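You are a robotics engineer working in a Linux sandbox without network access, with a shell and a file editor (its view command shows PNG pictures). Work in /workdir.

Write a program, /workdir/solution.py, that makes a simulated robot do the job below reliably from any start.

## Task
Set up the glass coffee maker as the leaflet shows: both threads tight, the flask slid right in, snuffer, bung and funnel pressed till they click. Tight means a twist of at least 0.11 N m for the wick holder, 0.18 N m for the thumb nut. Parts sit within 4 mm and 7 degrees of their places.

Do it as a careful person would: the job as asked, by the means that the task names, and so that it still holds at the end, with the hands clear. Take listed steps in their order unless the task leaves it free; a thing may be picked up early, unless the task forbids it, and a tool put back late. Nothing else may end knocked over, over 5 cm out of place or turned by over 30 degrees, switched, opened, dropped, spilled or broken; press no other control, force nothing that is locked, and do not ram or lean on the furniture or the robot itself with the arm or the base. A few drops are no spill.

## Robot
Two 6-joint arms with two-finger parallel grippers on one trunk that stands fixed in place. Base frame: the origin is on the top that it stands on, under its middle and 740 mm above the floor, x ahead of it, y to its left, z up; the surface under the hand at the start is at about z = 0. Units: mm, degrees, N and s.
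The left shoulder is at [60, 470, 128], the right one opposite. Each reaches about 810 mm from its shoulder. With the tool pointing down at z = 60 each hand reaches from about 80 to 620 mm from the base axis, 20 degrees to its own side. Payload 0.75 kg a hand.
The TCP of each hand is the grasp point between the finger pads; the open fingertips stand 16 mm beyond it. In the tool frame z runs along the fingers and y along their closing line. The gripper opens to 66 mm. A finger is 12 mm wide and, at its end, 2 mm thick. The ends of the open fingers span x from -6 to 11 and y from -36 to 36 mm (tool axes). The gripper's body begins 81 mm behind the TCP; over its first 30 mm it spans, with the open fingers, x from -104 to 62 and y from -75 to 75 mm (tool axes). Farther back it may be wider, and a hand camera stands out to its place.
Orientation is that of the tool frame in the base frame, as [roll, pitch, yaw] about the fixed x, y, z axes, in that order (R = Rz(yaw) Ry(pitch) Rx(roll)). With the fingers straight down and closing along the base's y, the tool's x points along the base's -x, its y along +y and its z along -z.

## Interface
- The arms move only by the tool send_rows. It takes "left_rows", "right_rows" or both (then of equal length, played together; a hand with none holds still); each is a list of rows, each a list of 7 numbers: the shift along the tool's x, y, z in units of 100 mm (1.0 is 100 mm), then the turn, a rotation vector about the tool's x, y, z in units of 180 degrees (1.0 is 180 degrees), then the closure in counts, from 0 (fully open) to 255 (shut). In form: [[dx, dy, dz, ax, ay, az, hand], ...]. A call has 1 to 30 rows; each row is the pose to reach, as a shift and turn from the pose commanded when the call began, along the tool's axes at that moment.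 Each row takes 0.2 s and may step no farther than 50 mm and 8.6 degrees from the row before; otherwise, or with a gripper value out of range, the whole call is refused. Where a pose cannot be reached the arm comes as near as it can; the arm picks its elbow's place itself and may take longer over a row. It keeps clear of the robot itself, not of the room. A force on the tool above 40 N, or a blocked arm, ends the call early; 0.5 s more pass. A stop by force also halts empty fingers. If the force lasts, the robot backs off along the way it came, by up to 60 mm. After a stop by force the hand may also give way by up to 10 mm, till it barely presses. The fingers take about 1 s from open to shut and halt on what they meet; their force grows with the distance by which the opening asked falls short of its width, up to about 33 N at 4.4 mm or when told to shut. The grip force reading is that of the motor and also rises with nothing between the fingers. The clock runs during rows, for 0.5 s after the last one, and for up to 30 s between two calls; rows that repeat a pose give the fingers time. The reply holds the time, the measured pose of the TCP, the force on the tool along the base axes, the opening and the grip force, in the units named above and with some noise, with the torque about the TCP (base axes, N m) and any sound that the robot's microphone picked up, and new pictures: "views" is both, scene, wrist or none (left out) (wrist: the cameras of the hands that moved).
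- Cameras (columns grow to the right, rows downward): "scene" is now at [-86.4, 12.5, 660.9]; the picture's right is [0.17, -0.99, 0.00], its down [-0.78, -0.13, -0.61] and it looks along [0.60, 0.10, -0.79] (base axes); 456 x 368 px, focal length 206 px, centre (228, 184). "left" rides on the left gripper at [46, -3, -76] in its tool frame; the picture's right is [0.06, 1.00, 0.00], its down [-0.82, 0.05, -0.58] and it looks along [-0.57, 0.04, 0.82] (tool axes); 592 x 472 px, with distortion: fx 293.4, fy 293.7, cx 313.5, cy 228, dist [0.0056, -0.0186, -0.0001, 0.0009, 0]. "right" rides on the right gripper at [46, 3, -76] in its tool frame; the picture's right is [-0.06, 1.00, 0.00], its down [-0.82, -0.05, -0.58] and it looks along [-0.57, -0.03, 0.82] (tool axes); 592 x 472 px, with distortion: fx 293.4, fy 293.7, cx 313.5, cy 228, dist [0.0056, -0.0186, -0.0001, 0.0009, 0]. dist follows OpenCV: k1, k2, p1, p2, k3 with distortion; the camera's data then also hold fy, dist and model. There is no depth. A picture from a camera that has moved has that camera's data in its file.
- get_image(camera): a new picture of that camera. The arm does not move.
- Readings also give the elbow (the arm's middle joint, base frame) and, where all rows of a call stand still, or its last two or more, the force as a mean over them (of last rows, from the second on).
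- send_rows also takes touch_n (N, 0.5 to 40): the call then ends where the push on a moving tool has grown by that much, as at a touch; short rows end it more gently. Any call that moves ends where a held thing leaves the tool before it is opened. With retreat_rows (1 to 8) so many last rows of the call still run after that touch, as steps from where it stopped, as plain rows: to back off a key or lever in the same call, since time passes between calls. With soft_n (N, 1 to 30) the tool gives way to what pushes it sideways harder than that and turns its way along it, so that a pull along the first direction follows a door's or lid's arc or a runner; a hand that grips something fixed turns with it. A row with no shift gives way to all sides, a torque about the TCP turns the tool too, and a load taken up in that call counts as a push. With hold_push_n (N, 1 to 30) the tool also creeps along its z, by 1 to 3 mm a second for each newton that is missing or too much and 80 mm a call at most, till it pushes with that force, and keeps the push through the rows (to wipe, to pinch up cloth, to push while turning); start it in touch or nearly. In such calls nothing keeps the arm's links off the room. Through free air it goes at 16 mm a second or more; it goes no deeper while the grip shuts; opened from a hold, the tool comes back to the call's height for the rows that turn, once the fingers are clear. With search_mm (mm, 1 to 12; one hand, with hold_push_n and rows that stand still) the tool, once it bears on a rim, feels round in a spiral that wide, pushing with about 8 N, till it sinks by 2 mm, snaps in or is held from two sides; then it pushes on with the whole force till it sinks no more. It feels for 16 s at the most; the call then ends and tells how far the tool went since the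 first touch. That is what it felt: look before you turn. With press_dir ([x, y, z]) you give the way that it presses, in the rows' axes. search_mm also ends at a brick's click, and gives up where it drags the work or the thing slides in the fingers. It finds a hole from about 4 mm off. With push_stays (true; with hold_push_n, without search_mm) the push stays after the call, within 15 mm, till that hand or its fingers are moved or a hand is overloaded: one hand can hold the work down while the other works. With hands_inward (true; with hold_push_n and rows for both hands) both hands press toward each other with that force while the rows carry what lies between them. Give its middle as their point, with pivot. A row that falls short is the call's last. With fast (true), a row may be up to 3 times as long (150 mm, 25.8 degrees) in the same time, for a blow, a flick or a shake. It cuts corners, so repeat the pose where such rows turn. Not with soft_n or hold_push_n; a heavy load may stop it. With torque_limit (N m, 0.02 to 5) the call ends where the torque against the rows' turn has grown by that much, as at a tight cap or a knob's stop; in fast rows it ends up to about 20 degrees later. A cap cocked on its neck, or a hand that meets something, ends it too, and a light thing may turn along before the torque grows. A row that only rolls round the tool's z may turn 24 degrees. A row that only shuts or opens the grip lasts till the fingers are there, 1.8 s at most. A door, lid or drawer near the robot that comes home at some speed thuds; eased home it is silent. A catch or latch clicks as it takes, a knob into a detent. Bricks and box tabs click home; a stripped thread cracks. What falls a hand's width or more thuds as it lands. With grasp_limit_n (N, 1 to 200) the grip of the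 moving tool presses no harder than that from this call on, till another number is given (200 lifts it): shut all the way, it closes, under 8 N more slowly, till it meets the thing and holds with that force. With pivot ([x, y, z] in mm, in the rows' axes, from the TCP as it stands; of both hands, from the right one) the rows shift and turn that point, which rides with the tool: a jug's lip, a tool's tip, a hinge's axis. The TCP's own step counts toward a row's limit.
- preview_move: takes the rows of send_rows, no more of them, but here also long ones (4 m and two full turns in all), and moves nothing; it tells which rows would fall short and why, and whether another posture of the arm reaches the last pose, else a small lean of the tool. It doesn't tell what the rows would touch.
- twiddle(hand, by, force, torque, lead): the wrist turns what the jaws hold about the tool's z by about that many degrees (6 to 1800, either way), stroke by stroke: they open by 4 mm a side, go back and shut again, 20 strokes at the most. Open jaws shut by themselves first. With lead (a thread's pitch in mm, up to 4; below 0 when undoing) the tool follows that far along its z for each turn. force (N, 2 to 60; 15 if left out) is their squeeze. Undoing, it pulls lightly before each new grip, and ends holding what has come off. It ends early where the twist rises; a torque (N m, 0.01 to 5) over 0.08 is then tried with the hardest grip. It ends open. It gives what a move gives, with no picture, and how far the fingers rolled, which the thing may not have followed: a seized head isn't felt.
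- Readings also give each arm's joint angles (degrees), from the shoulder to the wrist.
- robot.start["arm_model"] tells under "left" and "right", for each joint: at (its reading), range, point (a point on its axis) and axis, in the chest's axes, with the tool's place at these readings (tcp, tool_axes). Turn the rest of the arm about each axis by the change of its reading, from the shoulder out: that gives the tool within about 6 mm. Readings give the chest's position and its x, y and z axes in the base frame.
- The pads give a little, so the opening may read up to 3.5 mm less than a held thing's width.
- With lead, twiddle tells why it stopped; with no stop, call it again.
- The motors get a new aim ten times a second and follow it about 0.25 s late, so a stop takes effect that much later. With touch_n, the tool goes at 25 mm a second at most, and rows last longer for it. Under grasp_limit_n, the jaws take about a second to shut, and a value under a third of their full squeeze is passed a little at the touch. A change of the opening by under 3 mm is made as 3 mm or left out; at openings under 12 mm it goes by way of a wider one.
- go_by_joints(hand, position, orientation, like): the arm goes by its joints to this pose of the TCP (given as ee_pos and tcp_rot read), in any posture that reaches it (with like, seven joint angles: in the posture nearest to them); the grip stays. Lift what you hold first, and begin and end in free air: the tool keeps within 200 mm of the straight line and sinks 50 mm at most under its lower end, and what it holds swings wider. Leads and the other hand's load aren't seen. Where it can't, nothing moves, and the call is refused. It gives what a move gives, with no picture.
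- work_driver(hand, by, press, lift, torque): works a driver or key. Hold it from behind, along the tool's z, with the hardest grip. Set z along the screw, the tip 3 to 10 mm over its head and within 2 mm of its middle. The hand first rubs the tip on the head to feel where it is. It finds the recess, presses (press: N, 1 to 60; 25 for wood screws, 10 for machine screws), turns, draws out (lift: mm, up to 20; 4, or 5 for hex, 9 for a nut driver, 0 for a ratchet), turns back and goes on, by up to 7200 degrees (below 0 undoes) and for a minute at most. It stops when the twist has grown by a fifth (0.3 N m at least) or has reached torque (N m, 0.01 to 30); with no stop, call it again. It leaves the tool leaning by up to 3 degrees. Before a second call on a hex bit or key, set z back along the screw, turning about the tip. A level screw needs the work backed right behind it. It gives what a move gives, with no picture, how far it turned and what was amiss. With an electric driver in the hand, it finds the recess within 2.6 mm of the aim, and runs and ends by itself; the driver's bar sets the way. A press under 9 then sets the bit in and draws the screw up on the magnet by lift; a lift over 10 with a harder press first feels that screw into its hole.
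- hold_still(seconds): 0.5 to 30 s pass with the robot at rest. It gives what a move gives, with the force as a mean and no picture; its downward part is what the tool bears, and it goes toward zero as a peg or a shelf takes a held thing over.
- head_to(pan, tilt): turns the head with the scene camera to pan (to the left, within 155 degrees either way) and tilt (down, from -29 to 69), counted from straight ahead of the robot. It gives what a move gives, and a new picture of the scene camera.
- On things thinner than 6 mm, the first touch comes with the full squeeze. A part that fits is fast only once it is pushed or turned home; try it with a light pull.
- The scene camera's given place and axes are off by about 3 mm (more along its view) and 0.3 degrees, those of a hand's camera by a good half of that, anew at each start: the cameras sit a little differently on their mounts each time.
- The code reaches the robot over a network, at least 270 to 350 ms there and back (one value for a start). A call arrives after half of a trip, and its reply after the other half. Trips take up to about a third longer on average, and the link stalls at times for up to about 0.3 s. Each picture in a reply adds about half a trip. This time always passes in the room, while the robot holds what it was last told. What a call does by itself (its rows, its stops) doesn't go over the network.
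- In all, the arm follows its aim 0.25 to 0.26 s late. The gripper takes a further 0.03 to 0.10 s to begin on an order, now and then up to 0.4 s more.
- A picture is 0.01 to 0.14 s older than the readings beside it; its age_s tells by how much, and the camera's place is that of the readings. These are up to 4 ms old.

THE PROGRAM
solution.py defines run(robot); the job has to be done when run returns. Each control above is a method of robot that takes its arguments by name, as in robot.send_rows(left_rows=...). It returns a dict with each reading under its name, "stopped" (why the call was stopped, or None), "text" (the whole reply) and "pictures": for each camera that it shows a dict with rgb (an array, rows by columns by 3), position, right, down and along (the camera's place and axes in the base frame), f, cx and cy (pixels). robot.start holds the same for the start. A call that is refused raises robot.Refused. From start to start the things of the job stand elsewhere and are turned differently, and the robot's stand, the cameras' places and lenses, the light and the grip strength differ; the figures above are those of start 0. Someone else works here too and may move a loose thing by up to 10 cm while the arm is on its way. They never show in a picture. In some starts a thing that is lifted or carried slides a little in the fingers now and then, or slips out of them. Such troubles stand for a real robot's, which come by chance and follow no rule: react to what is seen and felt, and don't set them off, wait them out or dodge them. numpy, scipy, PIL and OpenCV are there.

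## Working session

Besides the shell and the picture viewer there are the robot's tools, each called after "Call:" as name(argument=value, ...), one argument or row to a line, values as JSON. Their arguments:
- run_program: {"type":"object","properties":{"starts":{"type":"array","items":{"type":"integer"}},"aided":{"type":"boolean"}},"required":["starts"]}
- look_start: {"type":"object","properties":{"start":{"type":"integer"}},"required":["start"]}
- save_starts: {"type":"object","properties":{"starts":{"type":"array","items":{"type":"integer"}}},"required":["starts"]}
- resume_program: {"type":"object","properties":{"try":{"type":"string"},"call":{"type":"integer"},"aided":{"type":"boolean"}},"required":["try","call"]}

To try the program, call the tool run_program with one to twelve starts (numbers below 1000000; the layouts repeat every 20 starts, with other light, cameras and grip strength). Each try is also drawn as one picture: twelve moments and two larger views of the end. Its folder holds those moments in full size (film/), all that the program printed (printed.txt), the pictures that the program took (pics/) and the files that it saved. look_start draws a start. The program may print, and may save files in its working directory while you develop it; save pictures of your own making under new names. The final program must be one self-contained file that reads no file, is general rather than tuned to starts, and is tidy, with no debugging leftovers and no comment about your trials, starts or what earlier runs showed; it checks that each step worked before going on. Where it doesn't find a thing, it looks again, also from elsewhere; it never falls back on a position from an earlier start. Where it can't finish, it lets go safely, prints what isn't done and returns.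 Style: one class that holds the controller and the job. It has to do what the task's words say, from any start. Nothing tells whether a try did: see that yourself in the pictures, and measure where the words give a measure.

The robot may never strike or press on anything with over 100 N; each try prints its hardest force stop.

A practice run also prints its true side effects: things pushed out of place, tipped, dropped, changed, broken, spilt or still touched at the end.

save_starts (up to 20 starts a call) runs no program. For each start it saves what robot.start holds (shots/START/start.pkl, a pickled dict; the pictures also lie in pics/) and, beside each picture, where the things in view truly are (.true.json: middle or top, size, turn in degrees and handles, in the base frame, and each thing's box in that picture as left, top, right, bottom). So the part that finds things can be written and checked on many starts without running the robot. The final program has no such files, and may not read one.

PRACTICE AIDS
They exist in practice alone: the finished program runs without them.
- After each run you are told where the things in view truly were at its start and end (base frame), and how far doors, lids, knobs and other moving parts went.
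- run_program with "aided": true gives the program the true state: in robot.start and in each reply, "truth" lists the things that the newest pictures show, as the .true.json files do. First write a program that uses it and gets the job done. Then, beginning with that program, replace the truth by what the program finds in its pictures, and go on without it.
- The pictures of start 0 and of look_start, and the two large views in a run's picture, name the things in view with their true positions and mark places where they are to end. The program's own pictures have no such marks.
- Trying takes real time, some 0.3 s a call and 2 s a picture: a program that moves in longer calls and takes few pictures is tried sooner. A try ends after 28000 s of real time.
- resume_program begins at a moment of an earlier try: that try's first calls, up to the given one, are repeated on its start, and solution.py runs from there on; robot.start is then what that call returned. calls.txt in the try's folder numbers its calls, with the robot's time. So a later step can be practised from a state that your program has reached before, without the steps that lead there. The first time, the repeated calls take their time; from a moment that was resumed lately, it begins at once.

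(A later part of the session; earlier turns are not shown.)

View /workdir/pics/a.png

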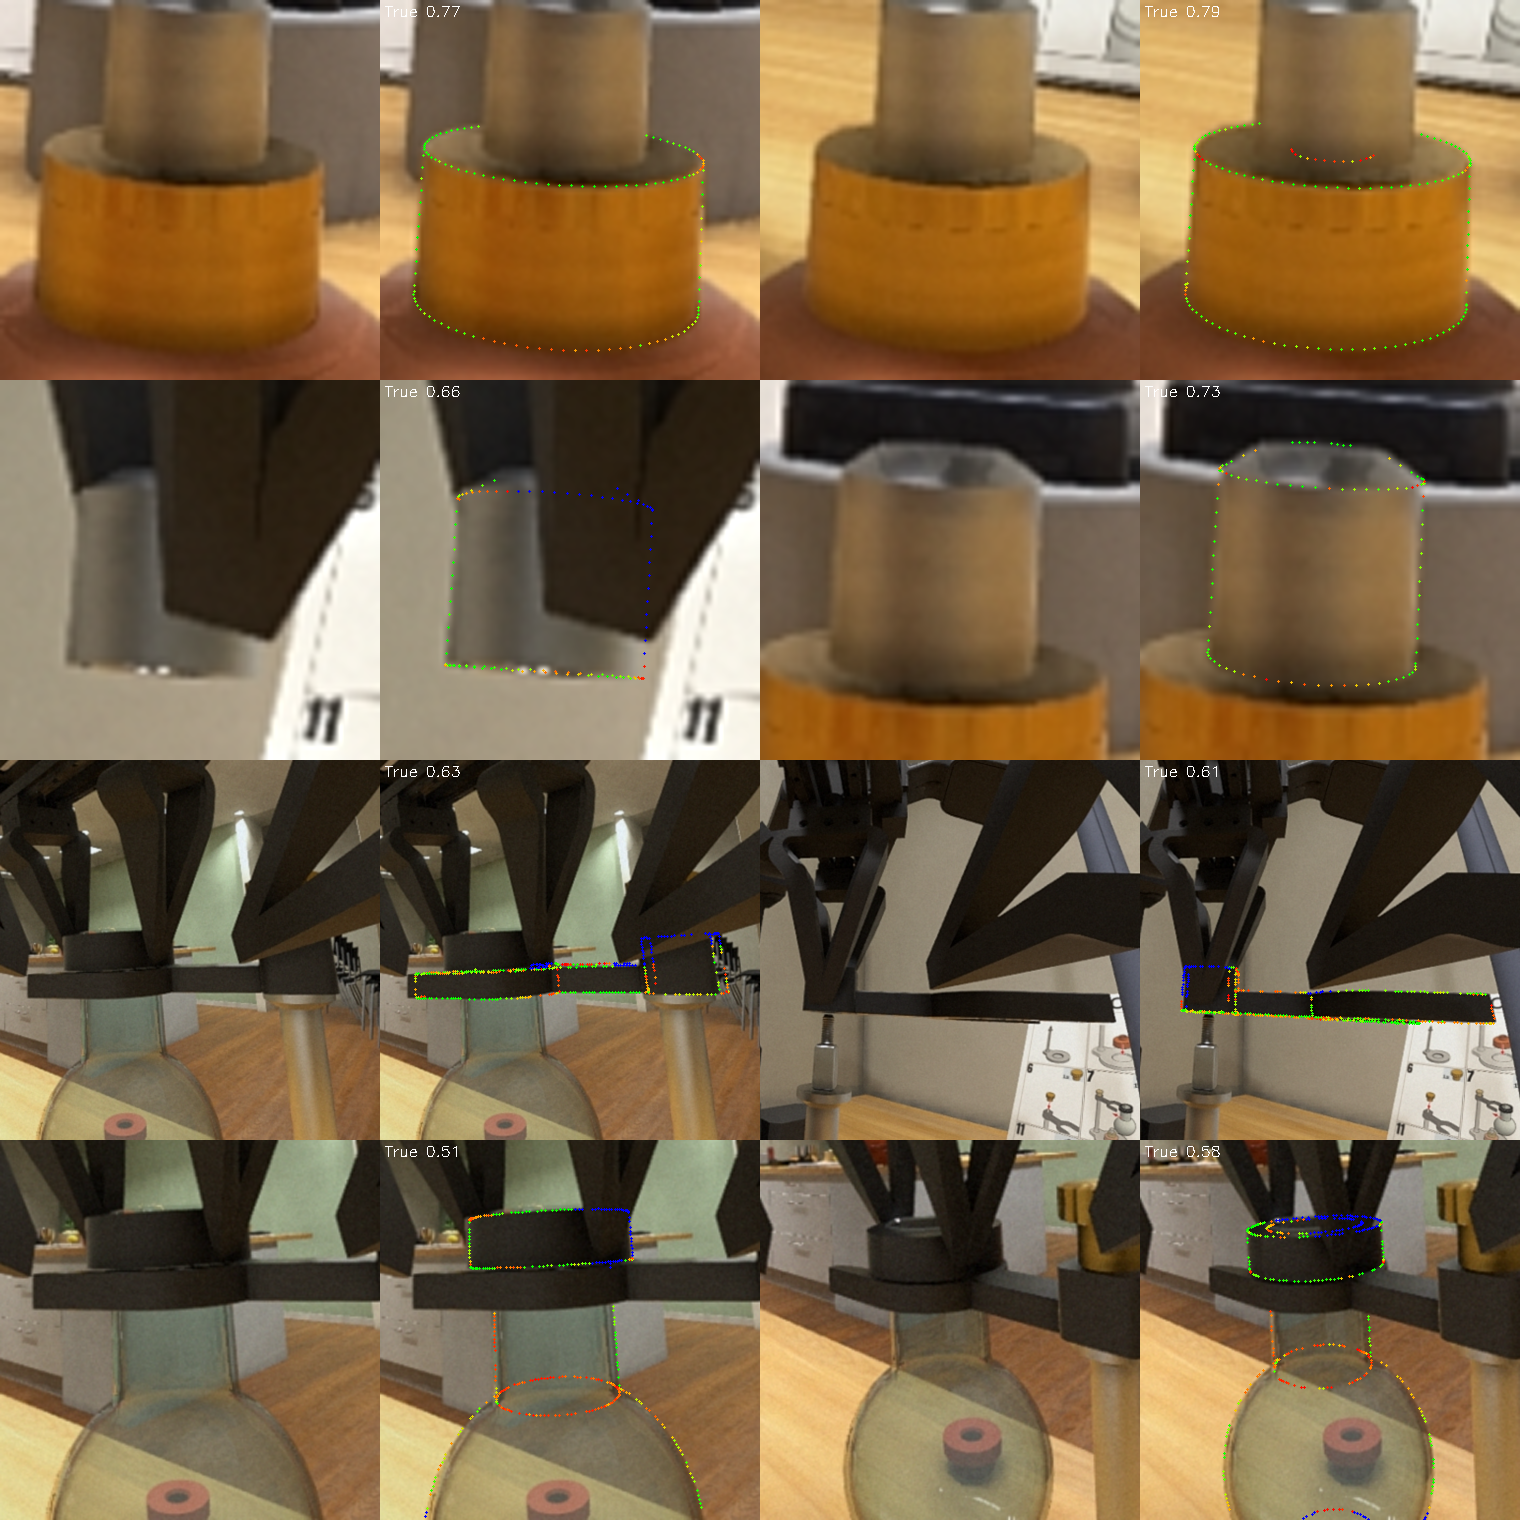

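```bash
cd /workdir && D="lid|burn|filter|funnel|bung|wick|flask|stand|brack"; ./lg 039_start9 195 198 "$D" ; ./lg 039_start17 199 203 "$D"; ./lg 039_start3 204 211 "$D"; ./lg 039_start6 314 318 "$D|snuf"; grep -h -A3 "~ stop" runs/039_*/log.txt | cut -c1-250 | head -20;  grep -h "~" runs/039_*/log.txt | sed -E 's/[0-9.]+/N/g' | sort | uniq -c | sort -rn | cut -c1-200 | head -20
```

```text
195 t432 install/pick/go_over/grip r n1 p[201.3 6.5 85.8] F[ 0.3 0.3 -1.9] T[0.08 0. 0.02] g41.7
196 t439 drive r n26 p[ 376.5 -268.3 91.1] F[ 3.8 3.2 -0.6] T[-0.02 0.01 0.07] g41.7
 went right chart[ 32. 376. -38. -3. 0. -10.] cost 37 cpu 0.2
197 LOOK 39 right <module>/install/pick
 snuffer NO n87 fit0.13 ev-12 chi4 d179 mv[-2.2 -0.4 -1.8 -0.2 0.9 -0. ] err[ 2.8 -2.5 -0.5] tilt 0.0/0
 lost ['snuffer', 'thumb nut'] found []
!!! the snuffer is not where it was ['step', 'install', 'pick']
=== install snuffer call 197 t439 wall 338 cpu 61
198 t444 drive r n16 p[ 382.6 -408.7 407.2] F[-4.4 0.3 -4.5] T[ 0.01 -0.08 -0.03] g41.7
 went right chart[ 10. 330. 280. 0. 0. 20.] cost 0 cpu 0.0
199 t443 install/pick/go_over/grip l n1 p[193.3 -25.4 83.3] F[ 0. -1. -1.7] T[-0.02 -0.04 0.03] g41.6
200 t447 drive l n18 p[ 18.6 201.7 94.3] F[ 0.4 -2.4 -0.5] T[ 0.07 0. -0.11] g41.6
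 went left chart[-98. 269. -38. 68. -0. -10.] cost 36 cpu 0.1
201 LOOK 42 left <module>/install/pick
 snuffer ok n87 fit0.77 ev42 chi2 d177 mv[ 0.2 -0. 1.5 -0.6 -1.7 -0. ] err[ 2. -0.8 -0.2] tilt 0.1/0
 lost ['thumb nut'] found []
202 t451 install/pick/glide l n8 p[ 15.3 205.1 41.2] F[ 0.6 -0.4 1.6] T[ 0.07 -0.05 0.03] g41.6
203 LOOK 43 left <module>/install/pick
 snuffer NO n126 fit0.11 ev-10 chi1 d128 mv[ 0.3 -0.2 -0.3 0. 0.5 -0. ] err[-37. 91.2 -0.2] tilt 0.1/0
 snuffer NO n126 fit0.12 ev-9 chi1 d128 mv[ 0.3 -0.5 -0.9 -0.3 0.7 -0.1] err[-37. 91.2 -0.2] tilt 0.1/0
 lost ['snuffer', 'thumb nut'] found []
!!! the snuffer is not where it was ['step', 'install', 'pick']
=== install snuffer call 203 t451 wall 349 cpu 55
204 t480 pick/seek/overlook/grip r n1 p[ 384.8 -413.7 410.4] F[ 0. 1. -1.] T[-0.07 -0.01 -0.01] g65.5
205 t484 drive r n16 p[ 349.2 -374.8 182.9] F[ 0.1 -0.3 1. ] T[-0.02 0.02 0.06] g65.5
 went right chart[ 19. 305. 54. -49. 0. -35.] cost 3 cpu 0.0
206 LOOK 48 right seek/overlook/peer
 snuffer ok n58 fit0.72 ev44 chi0 d280 mv[ 0.4 -0.2 1.5 -0.2 0.1 0. ] err[-2.8 1.8 -0.2] tilt 0.0/0
 lost ['snuffer', 'thumb nut'] found ['snuffer']
207 t487 install/pick/go_over/grip r n1 p[ 349.3 -374.8 182.3] F[0.5 0. 1.9] T[0.05 0.04 0. ] g41.8
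208 t491 drive r n13 p[ 300.6 -334.8 90.4] F[3.1 2.2 0.7] T[ 0.01 0.05 -0.07] g41.8
 went right chart[ 30. 272. -38. -15. -0. -10.] cost 36 cpu 0.0
209 LOOK 49 right <module>/install/pick
 snuffer ok n88 fit0.73 ev46 chi0 d175 mv[-0.2 -0. -0.7 0.2 -0.2 -0. ] err[-2.6 1.2 -0.3] tilt 0.0/0
 thumb nut ok n114 fit0.63 ev38 chi1 d187 mv[ 0. -0.1 -1.8 0.5 0.5 -0. ] err[-2.1 0.6 -0.7] tilt 0.0/0
 lost ['thumb nut'] found ['thumb nut']
210 t494 install/pick/glide r n8 p[ 294.9 -337.9 42.2] F[0.6 0. 1.9] T[-0.05 0.06 -0.07] g41.8
211 LOOK 50 right <module>/install/pick
 snuffer NO n125 fit0.16 ev-22 chi2 d127 mv[-0.3 -0.5 0.9 -0.3 0.1 -0.2] err[-44.4 32. -0.2] tilt 0.0/0
 thumb nut ok n101 fit0.59 ev25 chi2 d143 mv[ 0.2 -0.7 -0.9 0.6 0.5 -0.1] err[-1.8 0. -0.7] tilt 0.0/0
 lost ['snuffer'] found []
!!! the snuffer is not where it was ['step', 'install', 'pick']
=== install snuffer call 211 t494 wall 393 cpu 74
314 t686 drive r n30 p[ 275. -394.7 95.5] F[2.7 0.6 0.4] T[-0.07 0.03 0.09] g51.2
315 t687 drive r n1 p[ 275. -394.7 95.4] F[ 2.1 1.8 -0.1] T[-0.05 0.03 0.06] g51.2
 went right chart[ 20. 237. -34. -50. -0. -0.] cost 11 cpu 0.2
316 LOOK 77 right <module>/install/pick
 thumb nut ok n114 fit0.65 ev37 chi1 d181 mv[-0.1 0.6 -0. 1.1 -0.1 0.1] err[ 8.9 0.7 -0.6] tilt 0.1/0
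317 t690 install/pick/glide r n8 p[ 274.1 -394.9 43.5] F[0.4 0.5 2.7] T[-0.06 0.05 0.03] g51.2
318 LOOK 78 right <module>/install/pick
 thumb nut NO n175 fit0.06 ev-17 chi0 d132 mv[ 0.1 -0.1 -0.2 0. 0.1 -0. ] err[ -7.1 -97.3 -0.6] tilt 0.1/0
 lost ['thumb nut'] found []
!!! the thumb nut is not where it was ['step', 'install', 'pick']
=== install thumb nut call 318 t690 wall 536 cpu 106
   ~ stopped in row 14 (right hand): the torque grew by the amount asked; the commanded pose is now the measured one
134 t328 _run_module_as_main/_run_code/screw/press r n4 p[203.    0.5  51.6] F[0.5 0.5 1.3] T[-0.03  0.08 -0.07] g28.9
135 t329 _run_module_as_main/_run_code/screw/grip r n1 p[204.6   0.3  51.7] F[1.2 2.  0.4] T[-0.04 -0.03 -0.04] g41.7
136 t333 _run_module_as_main/_run_code/screw/swing r n13 p[201.3   3.   51.9] F[ 1.8  6.8 -0.5] T[-0.06 -0.03 -0.04] g41.7
--
   ~ stops so far: 1, the hardest at 40 N 
   ~ stopped in row 4 (left hand): the force on the tool passed its limit at 40 N (the readings are from after the stop); the commanded pose is now the measured one
359 t785 _run_code/screw/hold_stand/press l n4 p[281.5  35.   22. ] F[-3.2  2.  20.7] T[ 0.04  0.39 -0.07] g0.0 
   ~ stops so far: 1, the hardest at 40 N
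360 t789 go_to_best/go_to_best/follow/drive r n13 p[193.3 -70.  264.2] F[1.4 5.  2.9] T[-0.01  0.04 -0.03] g38.6 
   ~ stops so far: 1, the hardest at 40 N
      went right chart[ 71. 425. 133.   0.   0.   0.] cost 0 cpu 0.0
361 LOOK 93 right _run_code/<module>/screw
      stand        ok n345 fit0.58 ev36 chi3 d360 mv[ 0.  -1.3  1.3  0.1 -0.1  0.3] err[ 4.9 -0.4 -1.2] tilt 0.1/0 yaw -0.1
      6    ~ heard: snap
      2    ~ stops so far: N, the hardest at N N
      1    ~ stops so far: N, the hardest at N N 
      1    ~ stopped in row N (right hand): the torque grew by the amount asked; the commanded pose is now the measured one
      1    ~ stopped in row N (left hand): the force on the tool passed its limit at N N (the readings are from after the stop); the commanded pose is now the measured one
```

```bash
cd /workdir; ls; wc -l src/*.py dev/*.py; cat mk.sh; cat src/a_geometry.py src/b_shapes.py
```

```text
dev
lg
mk.sh
mkp.sh
old
pics
runs
shots
solution.py
src
start0
tab.py
   220 src/a_geometry.py
   179 src/b_shapes.py
   183 src/c_vision.py
    68 src/d_task.py
   350 src/e_world.py
   231 src/f_motion.py
    74 src/g_survey.py
   331 src/h_skills.py
    12 dev/an1.py
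    11 dev/an2.py
    20 dev/an3.py
     7 dev/an4.py
    18 dev/an5.py
    28 dev/base0.py
    25 dev/bp.py
    72 dev/cal0.py
    61 dev/cal1.py
     9 dev/ck.py
    32 dev/col.py
    24 dev/col2.py
    21 dev/e1.py
    18 dev/e10.py
    19 dev/e11.py
    29 dev/e12.py
    27 dev/e13.py
     9 dev/e14.py
    20 dev/e15.py
    26 dev/e16.py
    23 dev/e2.py
    13 dev/e3.py
    15 dev/e4.py
    25 dev/e5.py
    18 dev/e6.py
    15 dev/e7.py
    20 dev/e8.py
     9 dev/e9.py
     3 dev/ed.py
    20 dev/fake.py
    19 dev/fo.py
    18 dev/fo1.py
    77 dev/harness.py
    20 dev/idx.py
    62 dev/kin.py
    16 dev/kin0.py
     9 dev/lay.py
     9 dev/m1.py
   225 dev/mot0.py
    14 dev/off.py
    13 dev/ov.py
    82 dev/phys0.py
    13 dev/plot.py
    12 dev/sc.py
     7 dev/sc1.py
    13 dev/sc2.py
    14 dev/sc3.py
     8 dev/sc4.py
    13 dev/show.py
    17 dev/t1.py
    30 dev/t10.py
    47 dev/t11.py
    13 dev/t12.py
    11 dev/t13.py
     7 dev/t14.py
     9 dev/t15.py
     9 dev/t2.py
    11 dev/t3.py
    14 dev/t4.py
    11 dev/t5.py
     9 dev/t6.py
     5 dev/t7.py
    18 dev/t8.py
     9 dev/t9.py
    16 dev/truth.py
    10 dev/tsurvey.py
    23 dev/v.py
   119 dev/vis0.py
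     8 dev/zoom.py
  3325 total
cat src/[a-z]_*.py ${1:+dev/harness.py dev/$1.py} > solution.py; python3 -c "import solution"
"""Set up the glass coffee maker with two arms.

Poses are 4 x 4 matrices; lengths are in mm, angles in degrees and forces in N.
"""
from collections import namedtuple
from contextlib import suppress
from functools import cache
from types import SimpleNamespace

import cv2
import numpy as np
from scipy.spatial.distance import cdist
from scipy.spatial.transform import Rotation

X, Y, Z = range(3)
UP = np.array([0.0, 0.0, 1.0])
PROBE = 1e-3


# ------------------------------------------------------------------ poses

def shift(*offset):
    """Pure shift, given as three numbers or as an array of vectors."""
    offset = np.asarray(offset[0] if len(offset) == 1 else offset, float)
    pose = np.tile(np.eye(4), offset.shape[:-1] + (1, 1))
    pose[..., :3, 3] = offset
    return pose


def spin(axis, degrees):
    """Pure turn about X, Y or Z."""
    angle = np.radians(np.asarray(degrees, float))
    i, j = (axis + 1) % 3, (axis + 2) % 3
    pose = np.tile(np.eye(4), angle.shape + (1, 1))
    pose[..., i, i] = pose[..., j, j] = np.cos(angle)
    pose[..., j, i] = np.sin(angle)
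    pose[..., i, j] = -np.sin(angle)
    return pose


def nudge(six):
    """The pose with this shift and rotation vector."""
    six = np.asarray(six, float)
    pose = shift(six[..., :3])
    pose[..., :3, :3] = Rotation.from_rotvec(np.radians(six[..., 3:])).as_matrix()
    return pose


def six_of(pose):
    """The shift and rotation vector of a pose."""
    turn = Rotation.from_matrix(pose[..., :3, :3]).as_rotvec()
    return np.concatenate([pose[..., :3, 3], np.degrees(turn)], -1)


def scatter(doubts, frame=np.eye(4)):
    """The covariance of a pose, from standard deviations along and about the axes of a frame given in its own."""
    moves = six_of(frame @ nudge(PROBE * np.diag(doubts)) @ inv(frame)) / PROBE
    return moves.T @ moves


def facing(point, direction):
    """A frame at a point with its z axis along a direction."""
    return (shift(point) @ spin(Z, np.degrees(np.arctan2(direction[1], direction[0])))
            @ spin(Y, np.degrees(np.arctan2(norm(direction[:2]), direction[2]))))


def carry(pose, points):
    return points @ np.swapaxes(pose[..., :3, :3], -1, -2) + pose[..., None, :3, 3]


def line(start, end, mm, degrees):
    """Poses on the straight way from start to end, at most these steps apart."""
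    way = six_of(inv(start) @ end)
    count = int(max(norm(way[:3]) / mm, norm(way[3:]) / degrees)) + 1
    return start @ nudge(np.arange(1, count + 1)[:, None] / count * way)


def moved(pose, point):
    return (pose @ [*point, 1])[..., :3]


def lean_of(pose):
    """How far a pose's z axis is from upright."""
    return np.degrees(np.arccos(np.clip(pose[..., 2, 2], -1, 1)))


def heading_of(pose):
    return np.degrees(np.arctan2(pose[..., 1, 0], pose[..., 0, 0]))


def wrap(degrees):
    return (np.asarray(degrees) + 180) % 360 - 180


def norm(vectors):
    return np.linalg.norm(vectors, axis=-1)


def unit(vectors):
    return vectors / np.maximum(norm(vectors), 1e-9)[..., None]


inv = np.linalg.inv


# -------------------------------------------------------------------- arm

HANDS = ("left", "right")
OTHER = {"left": "right", "right": "left"}
UPPER_ARM = np.array([59.55, 0.0, 300.0])
FOREARM, HAND_LENGTH = 300.0, 199.8
JOINT_AXES = (Z, Y, Y, Z, Y, Z)
JOINT_OFFSETS = shift([(0, 0, 0), (0, 0, 0), UPPER_ARM, (0, 0, FOREARM), (0, 0, 0), (0, 0, 0)])
JOINT_LOW = np.array([-170.0, -60, 14, -170, 12, -170])
JOINT_HIGH = np.array([170.0, 66, 170, 170, 122, 170])
JOINT_EFFORT = np.array([1.0, 1.0, 0.8, 0.5, 0.5, 0.3])
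LINK_WEIGHTS = ((1, 7.8, (42, 0, 210)), (2, 7.4, (0, 0, 165)), (5, 9.3, (-6, 0, 90)))
FRICTION = np.array([0.35, 0.55, 0.42, 0.06, 0.06, 0.2])
SAG = np.array([0.0, 0.15, 0.15, 1.3, 0.6, 0.0])
COMPLIANCE = np.degrees(1 / np.array([43.0, 265, 227, 20, 37.1, 22]))
CHART_SCALE = np.array([6.0, 1, 1, 1.2, 3, 3])
WIDEST = 66.0
PAD = shift(0, 0, 8)


def links(shoulder, joints):
    """The frames after each joint and, last, that of the tool."""
    frames = [shift(shoulder)]
    for k, axis in enumerate(JOINT_AXES):
        frames.append(frames[-1] @ JOINT_OFFSETS[k] @ spin(axis, joints[..., k]))
    return np.stack(frames[1:] + [frames[-1] @ shift(0, 0, HAND_LENGTH)], -3)


def twists(frames):
    """Per joint, the motion (shift at the origin, turn) that one radian of it gives."""
    axes = np.stack([frames[..., k, :3, axis] for k, axis in enumerate(JOINT_AXES)], -2)
    return np.concatenate([np.cross(frames[..., :6, :3, 3], axes), axes], -1)


def joint_torques(frames, point, force):
    """The torques (N m) that a force at a point exerts on the joints."""
    wrench = np.concatenate([np.broadcast_to(force, point.shape), np.cross(point, force)], -1)
    return (twists(frames) @ wrench[..., None])[..., 0] / 1000


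def own_weight(joints):
    frames = links(np.zeros(3), joints)
    return sum(joint_torques(frames, moved(frames[..., link, :, :], centre), -weight * UP)
               * (np.arange(6) <= link) for link, weight, centre in LINK_WEIGHTS)


def inverse(shoulder, pose):
    """The joints for a tool pose, elbow up and wrist bent forward."""
    wrist = pose[..., :3, 3] - HAND_LENGTH * pose[..., :3, 2] - shoulder
    upper, crank = norm(UPPER_ARM), np.arctan2(UPPER_ARM[0], UPPER_ARM[2])
    bend = np.arccos(np.clip((norm(wrist) ** 2 - upper ** 2 - FOREARM ** 2) / (2 * upper * FOREARM), -1, 1))
    lean = (np.arctan2(norm(wrist[..., :2]), wrist[..., 2]) - crank
            - np.arctan2(FOREARM * np.sin(bend), upper + FOREARM * np.cos(bend)))
    arm = np.degrees([np.arctan2(wrist[..., 1], wrist[..., 0]), lean, bend + crank])
    rest = np.swapaxes(spin(Z, arm[0]) @ spin(Y, arm[1] + arm[2]), -1, -2) @ pose
    hand = np.degrees([np.arctan2(rest[..., 1, 2], rest[..., 0, 2]), np.arccos(np.clip(rest[..., 2, 2], -1, 1)),
                       np.arctan2(rest[..., 2, 1], -rest[..., 2, 0])])
    return np.stack([*arm, *hand], -1)


def joint_room(joints):
    return np.minimum(joints - JOINT_LOW, JOINT_HIGH - joints).min(-1)


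def chart(shoulder, pose):
    """A tool pose as azimuth, radius and height round a shoulder, heading from that azimuth, bank and tilt."""
    x, y, z = pose[:3, 3] - shoulder
    azimuth, heading, bank, tilt = np.degrees([np.arctan2(y, x), np.arctan2(-pose[0, 1], pose[1, 1]),
                                               np.arcsin(pose[2, 1]), np.arctan2(-pose[2, 0], -pose[2, 2])])
    return np.array([azimuth, np.hypot(x, y), z, wrap(heading - azimuth), bank, tilt])


def unchart(shoulder, charted):
    azimuth, radius, z, heading, bank, tilt = np.moveaxis(charted, -1, 0)
    return (shift(shoulder) @ spin(Z, azimuth) @ shift(np.stack([radius, 0 * z, z], -1))
            @ spin(Z, heading) @ spin(X, bank) @ spin(Y, 180 - tilt))


def hand_pose(point, heading, tilt):
    """The tool with its pads at a point, closing level; tilt swings the fingers from straight down toward heading."""
    return shift(point) @ spin(Z, heading) @ spin(Y, 180 - np.asarray(tilt, float)) @ inv(PAD)


def paired(balls):
    """Balls (x, y, z, radius) and their mirror images across y."""
    balls = np.array(balls, float)
    return np.vstack([balls, balls * [1, -1, 1, 1]])


def finger_balls(gap):
    return paired([(1.5 + edge * x, gap / 2 + y, z, radius) for edge in (-1, 1) for x, y, z, radius in (
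        (5.5, 1, 14, 2), (6, 2, 8, 2.5), (7.5, 2.5, 1, 3), (9, 4, -8, 4), (11, 5, -19, 5.5), (13, 7, -32, 7.5),
        (15, 10, -48, 11), (12, 14, -68, 16))])


def finger_slices(gap):
    """The corners of convex pieces that make up the fingers."""
    cuts = [[(3 + edge * width, gap / 2 + y, z) for edge in (-1, 1) for y in (0, thickness)]
            for z, width, thickness in FINGER_CUTS]
    pieces = np.array([near + far for near, far in zip(cuts, cuts[1:])])
    return np.vstack([pieces, pieces * [1, -1, 1]])


FINGER_CUTS = ((16, 6, 2), (6, 8.5, 4.6), (-10, 12, 8.7), (-28, 17, 13.3), (-42, 23, 17), (-46, 22, 42), (-72, 22, 42))
HAND_BALLS = np.vstack([
    [(48, 0, -80, 15), (28, 0, -88, 13), (0, 0, -100, 22), (-45, 0, -125, 20), (0, 0, -130, 36), (0, 0, -165, 34),
     (0, 0, -200, 38)],
    paired([(-72, 8, -120, 19), (-92, 12, -104, 20), (-102, 12, -122, 19)]),
    paired([(x, y, -96, 15) for x in (-8, 8) for y in (20, 42, 63)])])
ARM_BALLS = ([(1, (0, 0, z), 32) for z in range(60, 271, 30)] + [(1, (0, 0, 300), 42), (2, (0, 0, 0), 45)]
             + [(2, (0, 0, z), 30 if z < 150 else 36) for z in range(30, 271, 30)])
ARM_END, HAND_END = len(ARM_BALLS), len(ARM_BALLS) + len(HAND_BALLS)
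FIXED_BALLS = np.vstack([
    paired([(60, 470, 10, 112), (60, 470, 110, 85), (-50, 470, 10, 68), (-100, 470, 10, 68), (-145, 470, 10, 68)]),
    [(0, 0, 20, 54)] + [(-0.25 * z, 0, z, 19) for z in range(60, 560, 12)]])


# ----------------------------------------------------------------- shapes

STAND, BURNER, WICK, SNUFFER = "stand", "burner", "wick holder", "snuffer"
BRACKET, NUT, FLASK, BUNG = "bracket", "thumb nut", "flask", "bung"
FUNNEL, ROD, LID, RACK, FULL_RACK = "funnel", "filter rod", "lid", "funnel holder", "holder with funnel and rod"
THINGS = (STAND, BURNER, WICK, SNUFFER, BRACKET, NUT, FLASK, BUNG, FUNNEL, ROD, LID, RACK)
POST = shift(-72, 0, 0)
FIELD_SCALE, FIELD_RIM = 3, 12


def solid(paint, outline, heights=None, frame=np.eye(4)):
    """A body turned from an (r, z) outline or, with heights, drawn up from an (x, y) outline."""
    outline = np.array(outline, float)
    drawn = outline.copy()
    if heights is None:
        drawn[drawn[:, 0] == 0, 0] = -FIELD_RIM
    corner = drawn.min(0) - FIELD_RIM
    size = np.ceil((drawn.max(0) + FIELD_RIM - corner) * FIELD_SCALE).astype(int)
    inside = np.zeros(size[::-1], np.uint8)
    cv2.fillPoly(inside, [np.round((drawn - corner) * FIELD_SCALE).astype(np.int32)], 1)
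    field = cv2.distanceTransform(1 - inside, cv2.DIST_L2, 5) - cv2.distanceTransform(inside, cv2.DIST_L2, 5)
    return SimpleNamespace(paint=paint, outline=outline, heights=heights, frame=frame, unframe=inv(frame),
                           corner=corner, field=field.T / FIELD_SCALE)


def box(paint, xs, ys, zs):
    return solid(paint, [(xs[0], ys[0]), (xs[1], ys[0]), (xs[1], ys[1]), (xs[0], ys[1])], zs)


def placed(solids, pose):
    return [SimpleNamespace(**{**vars(body), "frame": pose @ body.frame, "unframe": body.unframe @ inv(pose)})
            for body in solids]


def arc(x, y, radius, start, end, count):
    angles = np.radians(np.linspace(start, end, count))
    return list(zip(x + radius * np.cos(angles), y + radius * np.sin(angles)))


def mirrored(half):
    return half + [(x, -y) for x, y in half[::-1]]


def distance_to(solids, points):
    """Signed distance from points to a shape; a solid painted None is a hole in those before it."""
    distance = np.full(points.shape[:-1], np.inf)
    for body in solids:
        local = points @ body.unframe[:3, :3].T + body.unframe[:3, 3]
        flat = local[..., :2] if body.heights else np.stack([norm(local[..., :2]), local[..., 2]], -1)
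        cell = (flat - body.corner) * FIELD_SCALE
        nearest = np.clip(cell, 0, np.array(body.field.shape) - 1)
        index = np.rint(nearest).astype(int)
        gap = body.field[index[..., 0], index[..., 1]] + norm(cell - nearest) / FIELD_SCALE
        if body.heights:
            beyond = np.maximum(body.heights[0] - local[..., 2], local[..., 2] - body.heights[1])
            gap = np.hypot(np.maximum(gap, 0), np.maximum(beyond, 0)) + np.minimum(np.maximum(gap, beyond), 0)
        distance = np.minimum(distance, gap) if body.paint else np.maximum(distance, -gap)
    return distance


def rim_points(outline, step):
    """Points along a closed outline, with the outward normals."""
    sides = np.roll(outline, -1, 0) - outline
    ends = np.cumsum(norm(sides))
    along = np.arange(step / 2, ends[-1], step)
    side = np.searchsorted(ends, along)
    forward = unit(sides[side])
    return outline[side] + sides[side] + (along - ends[side])[:, None] * forward, forward[:, ::-1] * [1, -1]


@cache
def skin(name, step):
    """Evenly spread points on a thing's surface, with their normals and paints."""
    points, normals, paints = [], [], []
    for body in filter(lambda body: body.paint, SHAPES[name]):
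        rim, outward = rim_points(body.outline, step)
        if body.heights:
            low, high = body.heights
            levels = np.linspace(low, high, 2 * int((high - low) / step + 1) + 1)[1::2]
            rows = [(*at, z, *out, 0) for at, out in zip(rim, outward) for z in levels]
            stride = max(1, round(step * FIELD_SCALE))
            grid = np.argwhere(body.field[::stride, ::stride] < -0.5) * stride / FIELD_SCALE + body.corner
            rows += [(*at, z, 0, 0, out) for at in grid for z, out in ((low, -1), (high, 1))]
        else:
            rows = [(r * c, r * s, z, nr * c, nr * s, nz) for (r, z), (nr, nz) in zip(rim, outward) if r > 0.1
                    for c, s in arc(0, 0, 1, z * 40, z * 40 + 360, int(6.3 * r / step) + 3)[1:]]
        rows = np.array(rows).reshape(-1, 6)
        points.append(carry(body.frame, rows[:, :3]))
        normals.append(rows[:, 3:] @ body.frame[:3, :3].T)
        paints += [body.paint] * len(rows)
    return np.vstack(points), np.vstack(normals), np.array(paints)


def spread_out(points, count):
    """Some of the points, each as far as may be from those before it."""
    chosen = [points[norm(points).argmax()]]
    while len(chosen) < count:
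        chosen.append(points[cdist(points, chosen).min(1).argmax()])
    return np.array(chosen)


def contour(solids, eye, step):
    """Points on a shape's edges and silhouettes, each with the normal of the plane through its edge and the eye."""
    points, tangents = [], []
    for body in solids:
        viewpoint = moved(body.unframe, eye)
        sides = unit(np.roll(body.outline, -1, 0) - body.outline)
        sharp = (sides * np.roll(sides, 1, 0)).sum(1) < 0.88
        rim, outward = rim_points(body.outline, step)
        if body.heights:
            facing = ((viewpoint[:2] - body.outline) * sides[:, ::-1]) @ [1, -1] > 0
            rows = [(*at, z, -out[1], out[0], 0) for at, out in zip(rim, outward) for z in body.heights]
            rows += [(*at, z, 0, 0, 1) for at in body.outline[sharp | (facing != np.roll(facing, 1))]
                     for z in np.arange(body.heights[0] + step / 2, body.heights[1], step)]
        else:
            rows = [(r * c, r * s, z, -s, c, 0) for r, z in body.outline[sharp] if r > 1
                    for c, s in arc(0, 0, 1, 0, 360, int(6.3 * r / step) + 5)[1:]]
            bearing, distance = np.arctan2(viewpoint[1], viewpoint[0]), norm(viewpoint[:2])
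            for (r, z), (nr, nz) in zip(rim, outward):
                reach = r * nr - nz * (viewpoint[2] - z)
                if r > 0.5 and abs(reach) < abs(nr) * distance:
                    rows += [(r * np.cos(angle), r * np.sin(angle), z, -nz * np.cos(angle), -nz * np.sin(angle), nr)
                             for angle in bearing + np.arccos(reach / nr / distance) * np.array([-1, 1])]
        rows = np.array(rows).reshape(-1, 6)
        points.append(carry(body.frame, rows[:, :3]))
        tangents.append(rows[:, 3:] @ body.frame[:3, :3].T)
    points = np.vstack(points)
    return points, unit(np.cross(np.vstack(tangents), points - eye))


SHAPES = {
    STAND: [
        solid("steel", mirrored(arc(0, 0, 62, 2, 156.3, 40) + [(-88, 16.7), (-92, 11.7)]), (0, 11.7)),
        solid(None, [(0, 5), (27.8, 5), (27.8, 11.7), (0, 11.7)]),
        solid("steel", [(0, 11.7), (10.8, 11.7), (6.9, 22.9), (6.9, 174), (11.7, 174), (11.7, 176.5), (0, 176.5)],
              frame=POST),
        box("steel", (-76.6, -67.4), (-4.6, 4.6), (176.5, 193.9)),
        solid("steel", [(0, 193.9), (2.4, 193.9), (2.4, 207), (0, 207)], frame=POST)],
    BURNER: [solid("copper", [(0, 0), (26, 0), (26, 21.2), (10.9, 26), (10.9, 36), (7.85, 36), (7.85, 26), (0, 26)])],
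    WICK: [
        solid("brass", [(0, 0), (15.3, 0), (15.3, 14.8), (4.6, 14.8), (4.6, 21.6), (0, 21.6)]),
        solid("white", [(0, 21.6), (3.3, 21.6), (3.3, 27), (0, 27)])],
    SNUFFER: [solid("steel", [(0, 0), (9, 0), (9, 15.3), (5, 17.4), (0, 18)])],
    NUT: [solid("brass", [(0, 0), (9.5, 0), (9.5, 11.4), (13.8, 11.4), (13.8, 21.3), (0, 23)])],
    BUNG: [solid("red", [(6.5, 0), (14.5, 0), (14.5, 14), (21, 14), (21, 24), (8.7, 24), (6.5, 22)])],
    FLASK: [
        solid("glass", [(0, 0)] + arc(0, 35.6, 40, -62, 62, 14) + [(18.8, 110.2), (0, 110.2)]),
        solid("dark", [(18.6, 110.2), (25.9, 110.2), (25.9, 125), (18.6, 125)])],
    LID: [solid("dark", [(0, 0), (30.7, 0), (30.7, 5), (37, 5), (37, 8.8), (4.7, 12.2), (4.7, 25.5)]
                + arc(7.2, 28.5, 3, -90, 0, 5) + arc(6.2, 30, 4, 0, 90, 6) + [(0, 34)])],
    BRACKET: [
        solid("dark", mirrored([(12.4, 8.6), (9.4, 11.6), (-9.6, 11.6), (-12.6, 8.6)]), (0, 20)),
        box(None, (-4.8, 4.8), (-4.8, 4.8), (0, 20)),
        solid("dark", mirrored(arc(72.2, 0, 19.9, 175, 90, 10) + [(95.4, 19.9), (103.4, 23.9), (103.4, 28)]
                               + arc(72.2, 0, 28, 90, 161.5, 10) + [(12.4, 8.9)]), (0, 10))],
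    FUNNEL: [
        solid("glass", [(4.6, 0), (6.8, 0), (6.8, 112), (14, 112), (14, 127), (19.5, 128), (24.5, 131), (28.8, 136),
                        (32.2, 143), (34.3, 150), (35, 159), (35, 217), (32.5, 217), (32.5, 159), (30, 144), (23, 133),
                        (4.6, 130)]),
        solid("white", [(34.8, 201.5), (35.1, 201.5), (35.1, 204.5), (34.8, 204.5)])],
    ROD: [solid("white", [(0, 0), (3, 0), (3, 43), (17, 43), (17, 45), (10.5, 53), (3, 53), (3, 100.6), (6.5, 102.6),
                          (6.5, 117), (0, 117)])],
    RACK: [
        box("wood", (-75, 75), (-40, 40), (0, 11.5)), box("wood", (-58, -4), (-23.5, 23), (119, 130)),
        box("wood", (-58, -4), (-23.5, 23), (40, 50)), box("wood", (-58, -4), (23, 33.6), (11.5, 130)),
        box("wood", (30.5, 69.5), (-22, 17), (11.5, 60))],
}
IN_RACK = {FUNNEL: shift(-30, 0, 18), ROD: shift(50, 0, 16)}
ANGULAR = (STAND, BRACKET, RACK, FULL_RACK)
SHAPES[FULL_RACK] = SHAPES[RACK] + [body for name, seat in IN_RACK.items() for body in placed(SHAPES[name], seat)]
TRUNK = [solid("dark", [(0, 0), (45, 0), (45, 90), (0, 90)]),
         solid("dark", [(0, 0), (32, 0), (32, 700), (0, 700)], frame=spin(Y, -8))]
ARM_BASE = [solid("dark", [(0, 0), (116, 0), (110, 60), (108, 150), (60, 185), (0, 185)])]
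SKINS = {name: skin(name, 4)[0] for name in SHAPES}
HULLS = {name: spread_out(points, 60) for name, points in SKINS.items()}
GIRTH = {name: norm(points[:, :2]).max() for name, points in SKINS.items()}
BULK = {name: norm(points).max() for name, points in SKINS.items()}
```

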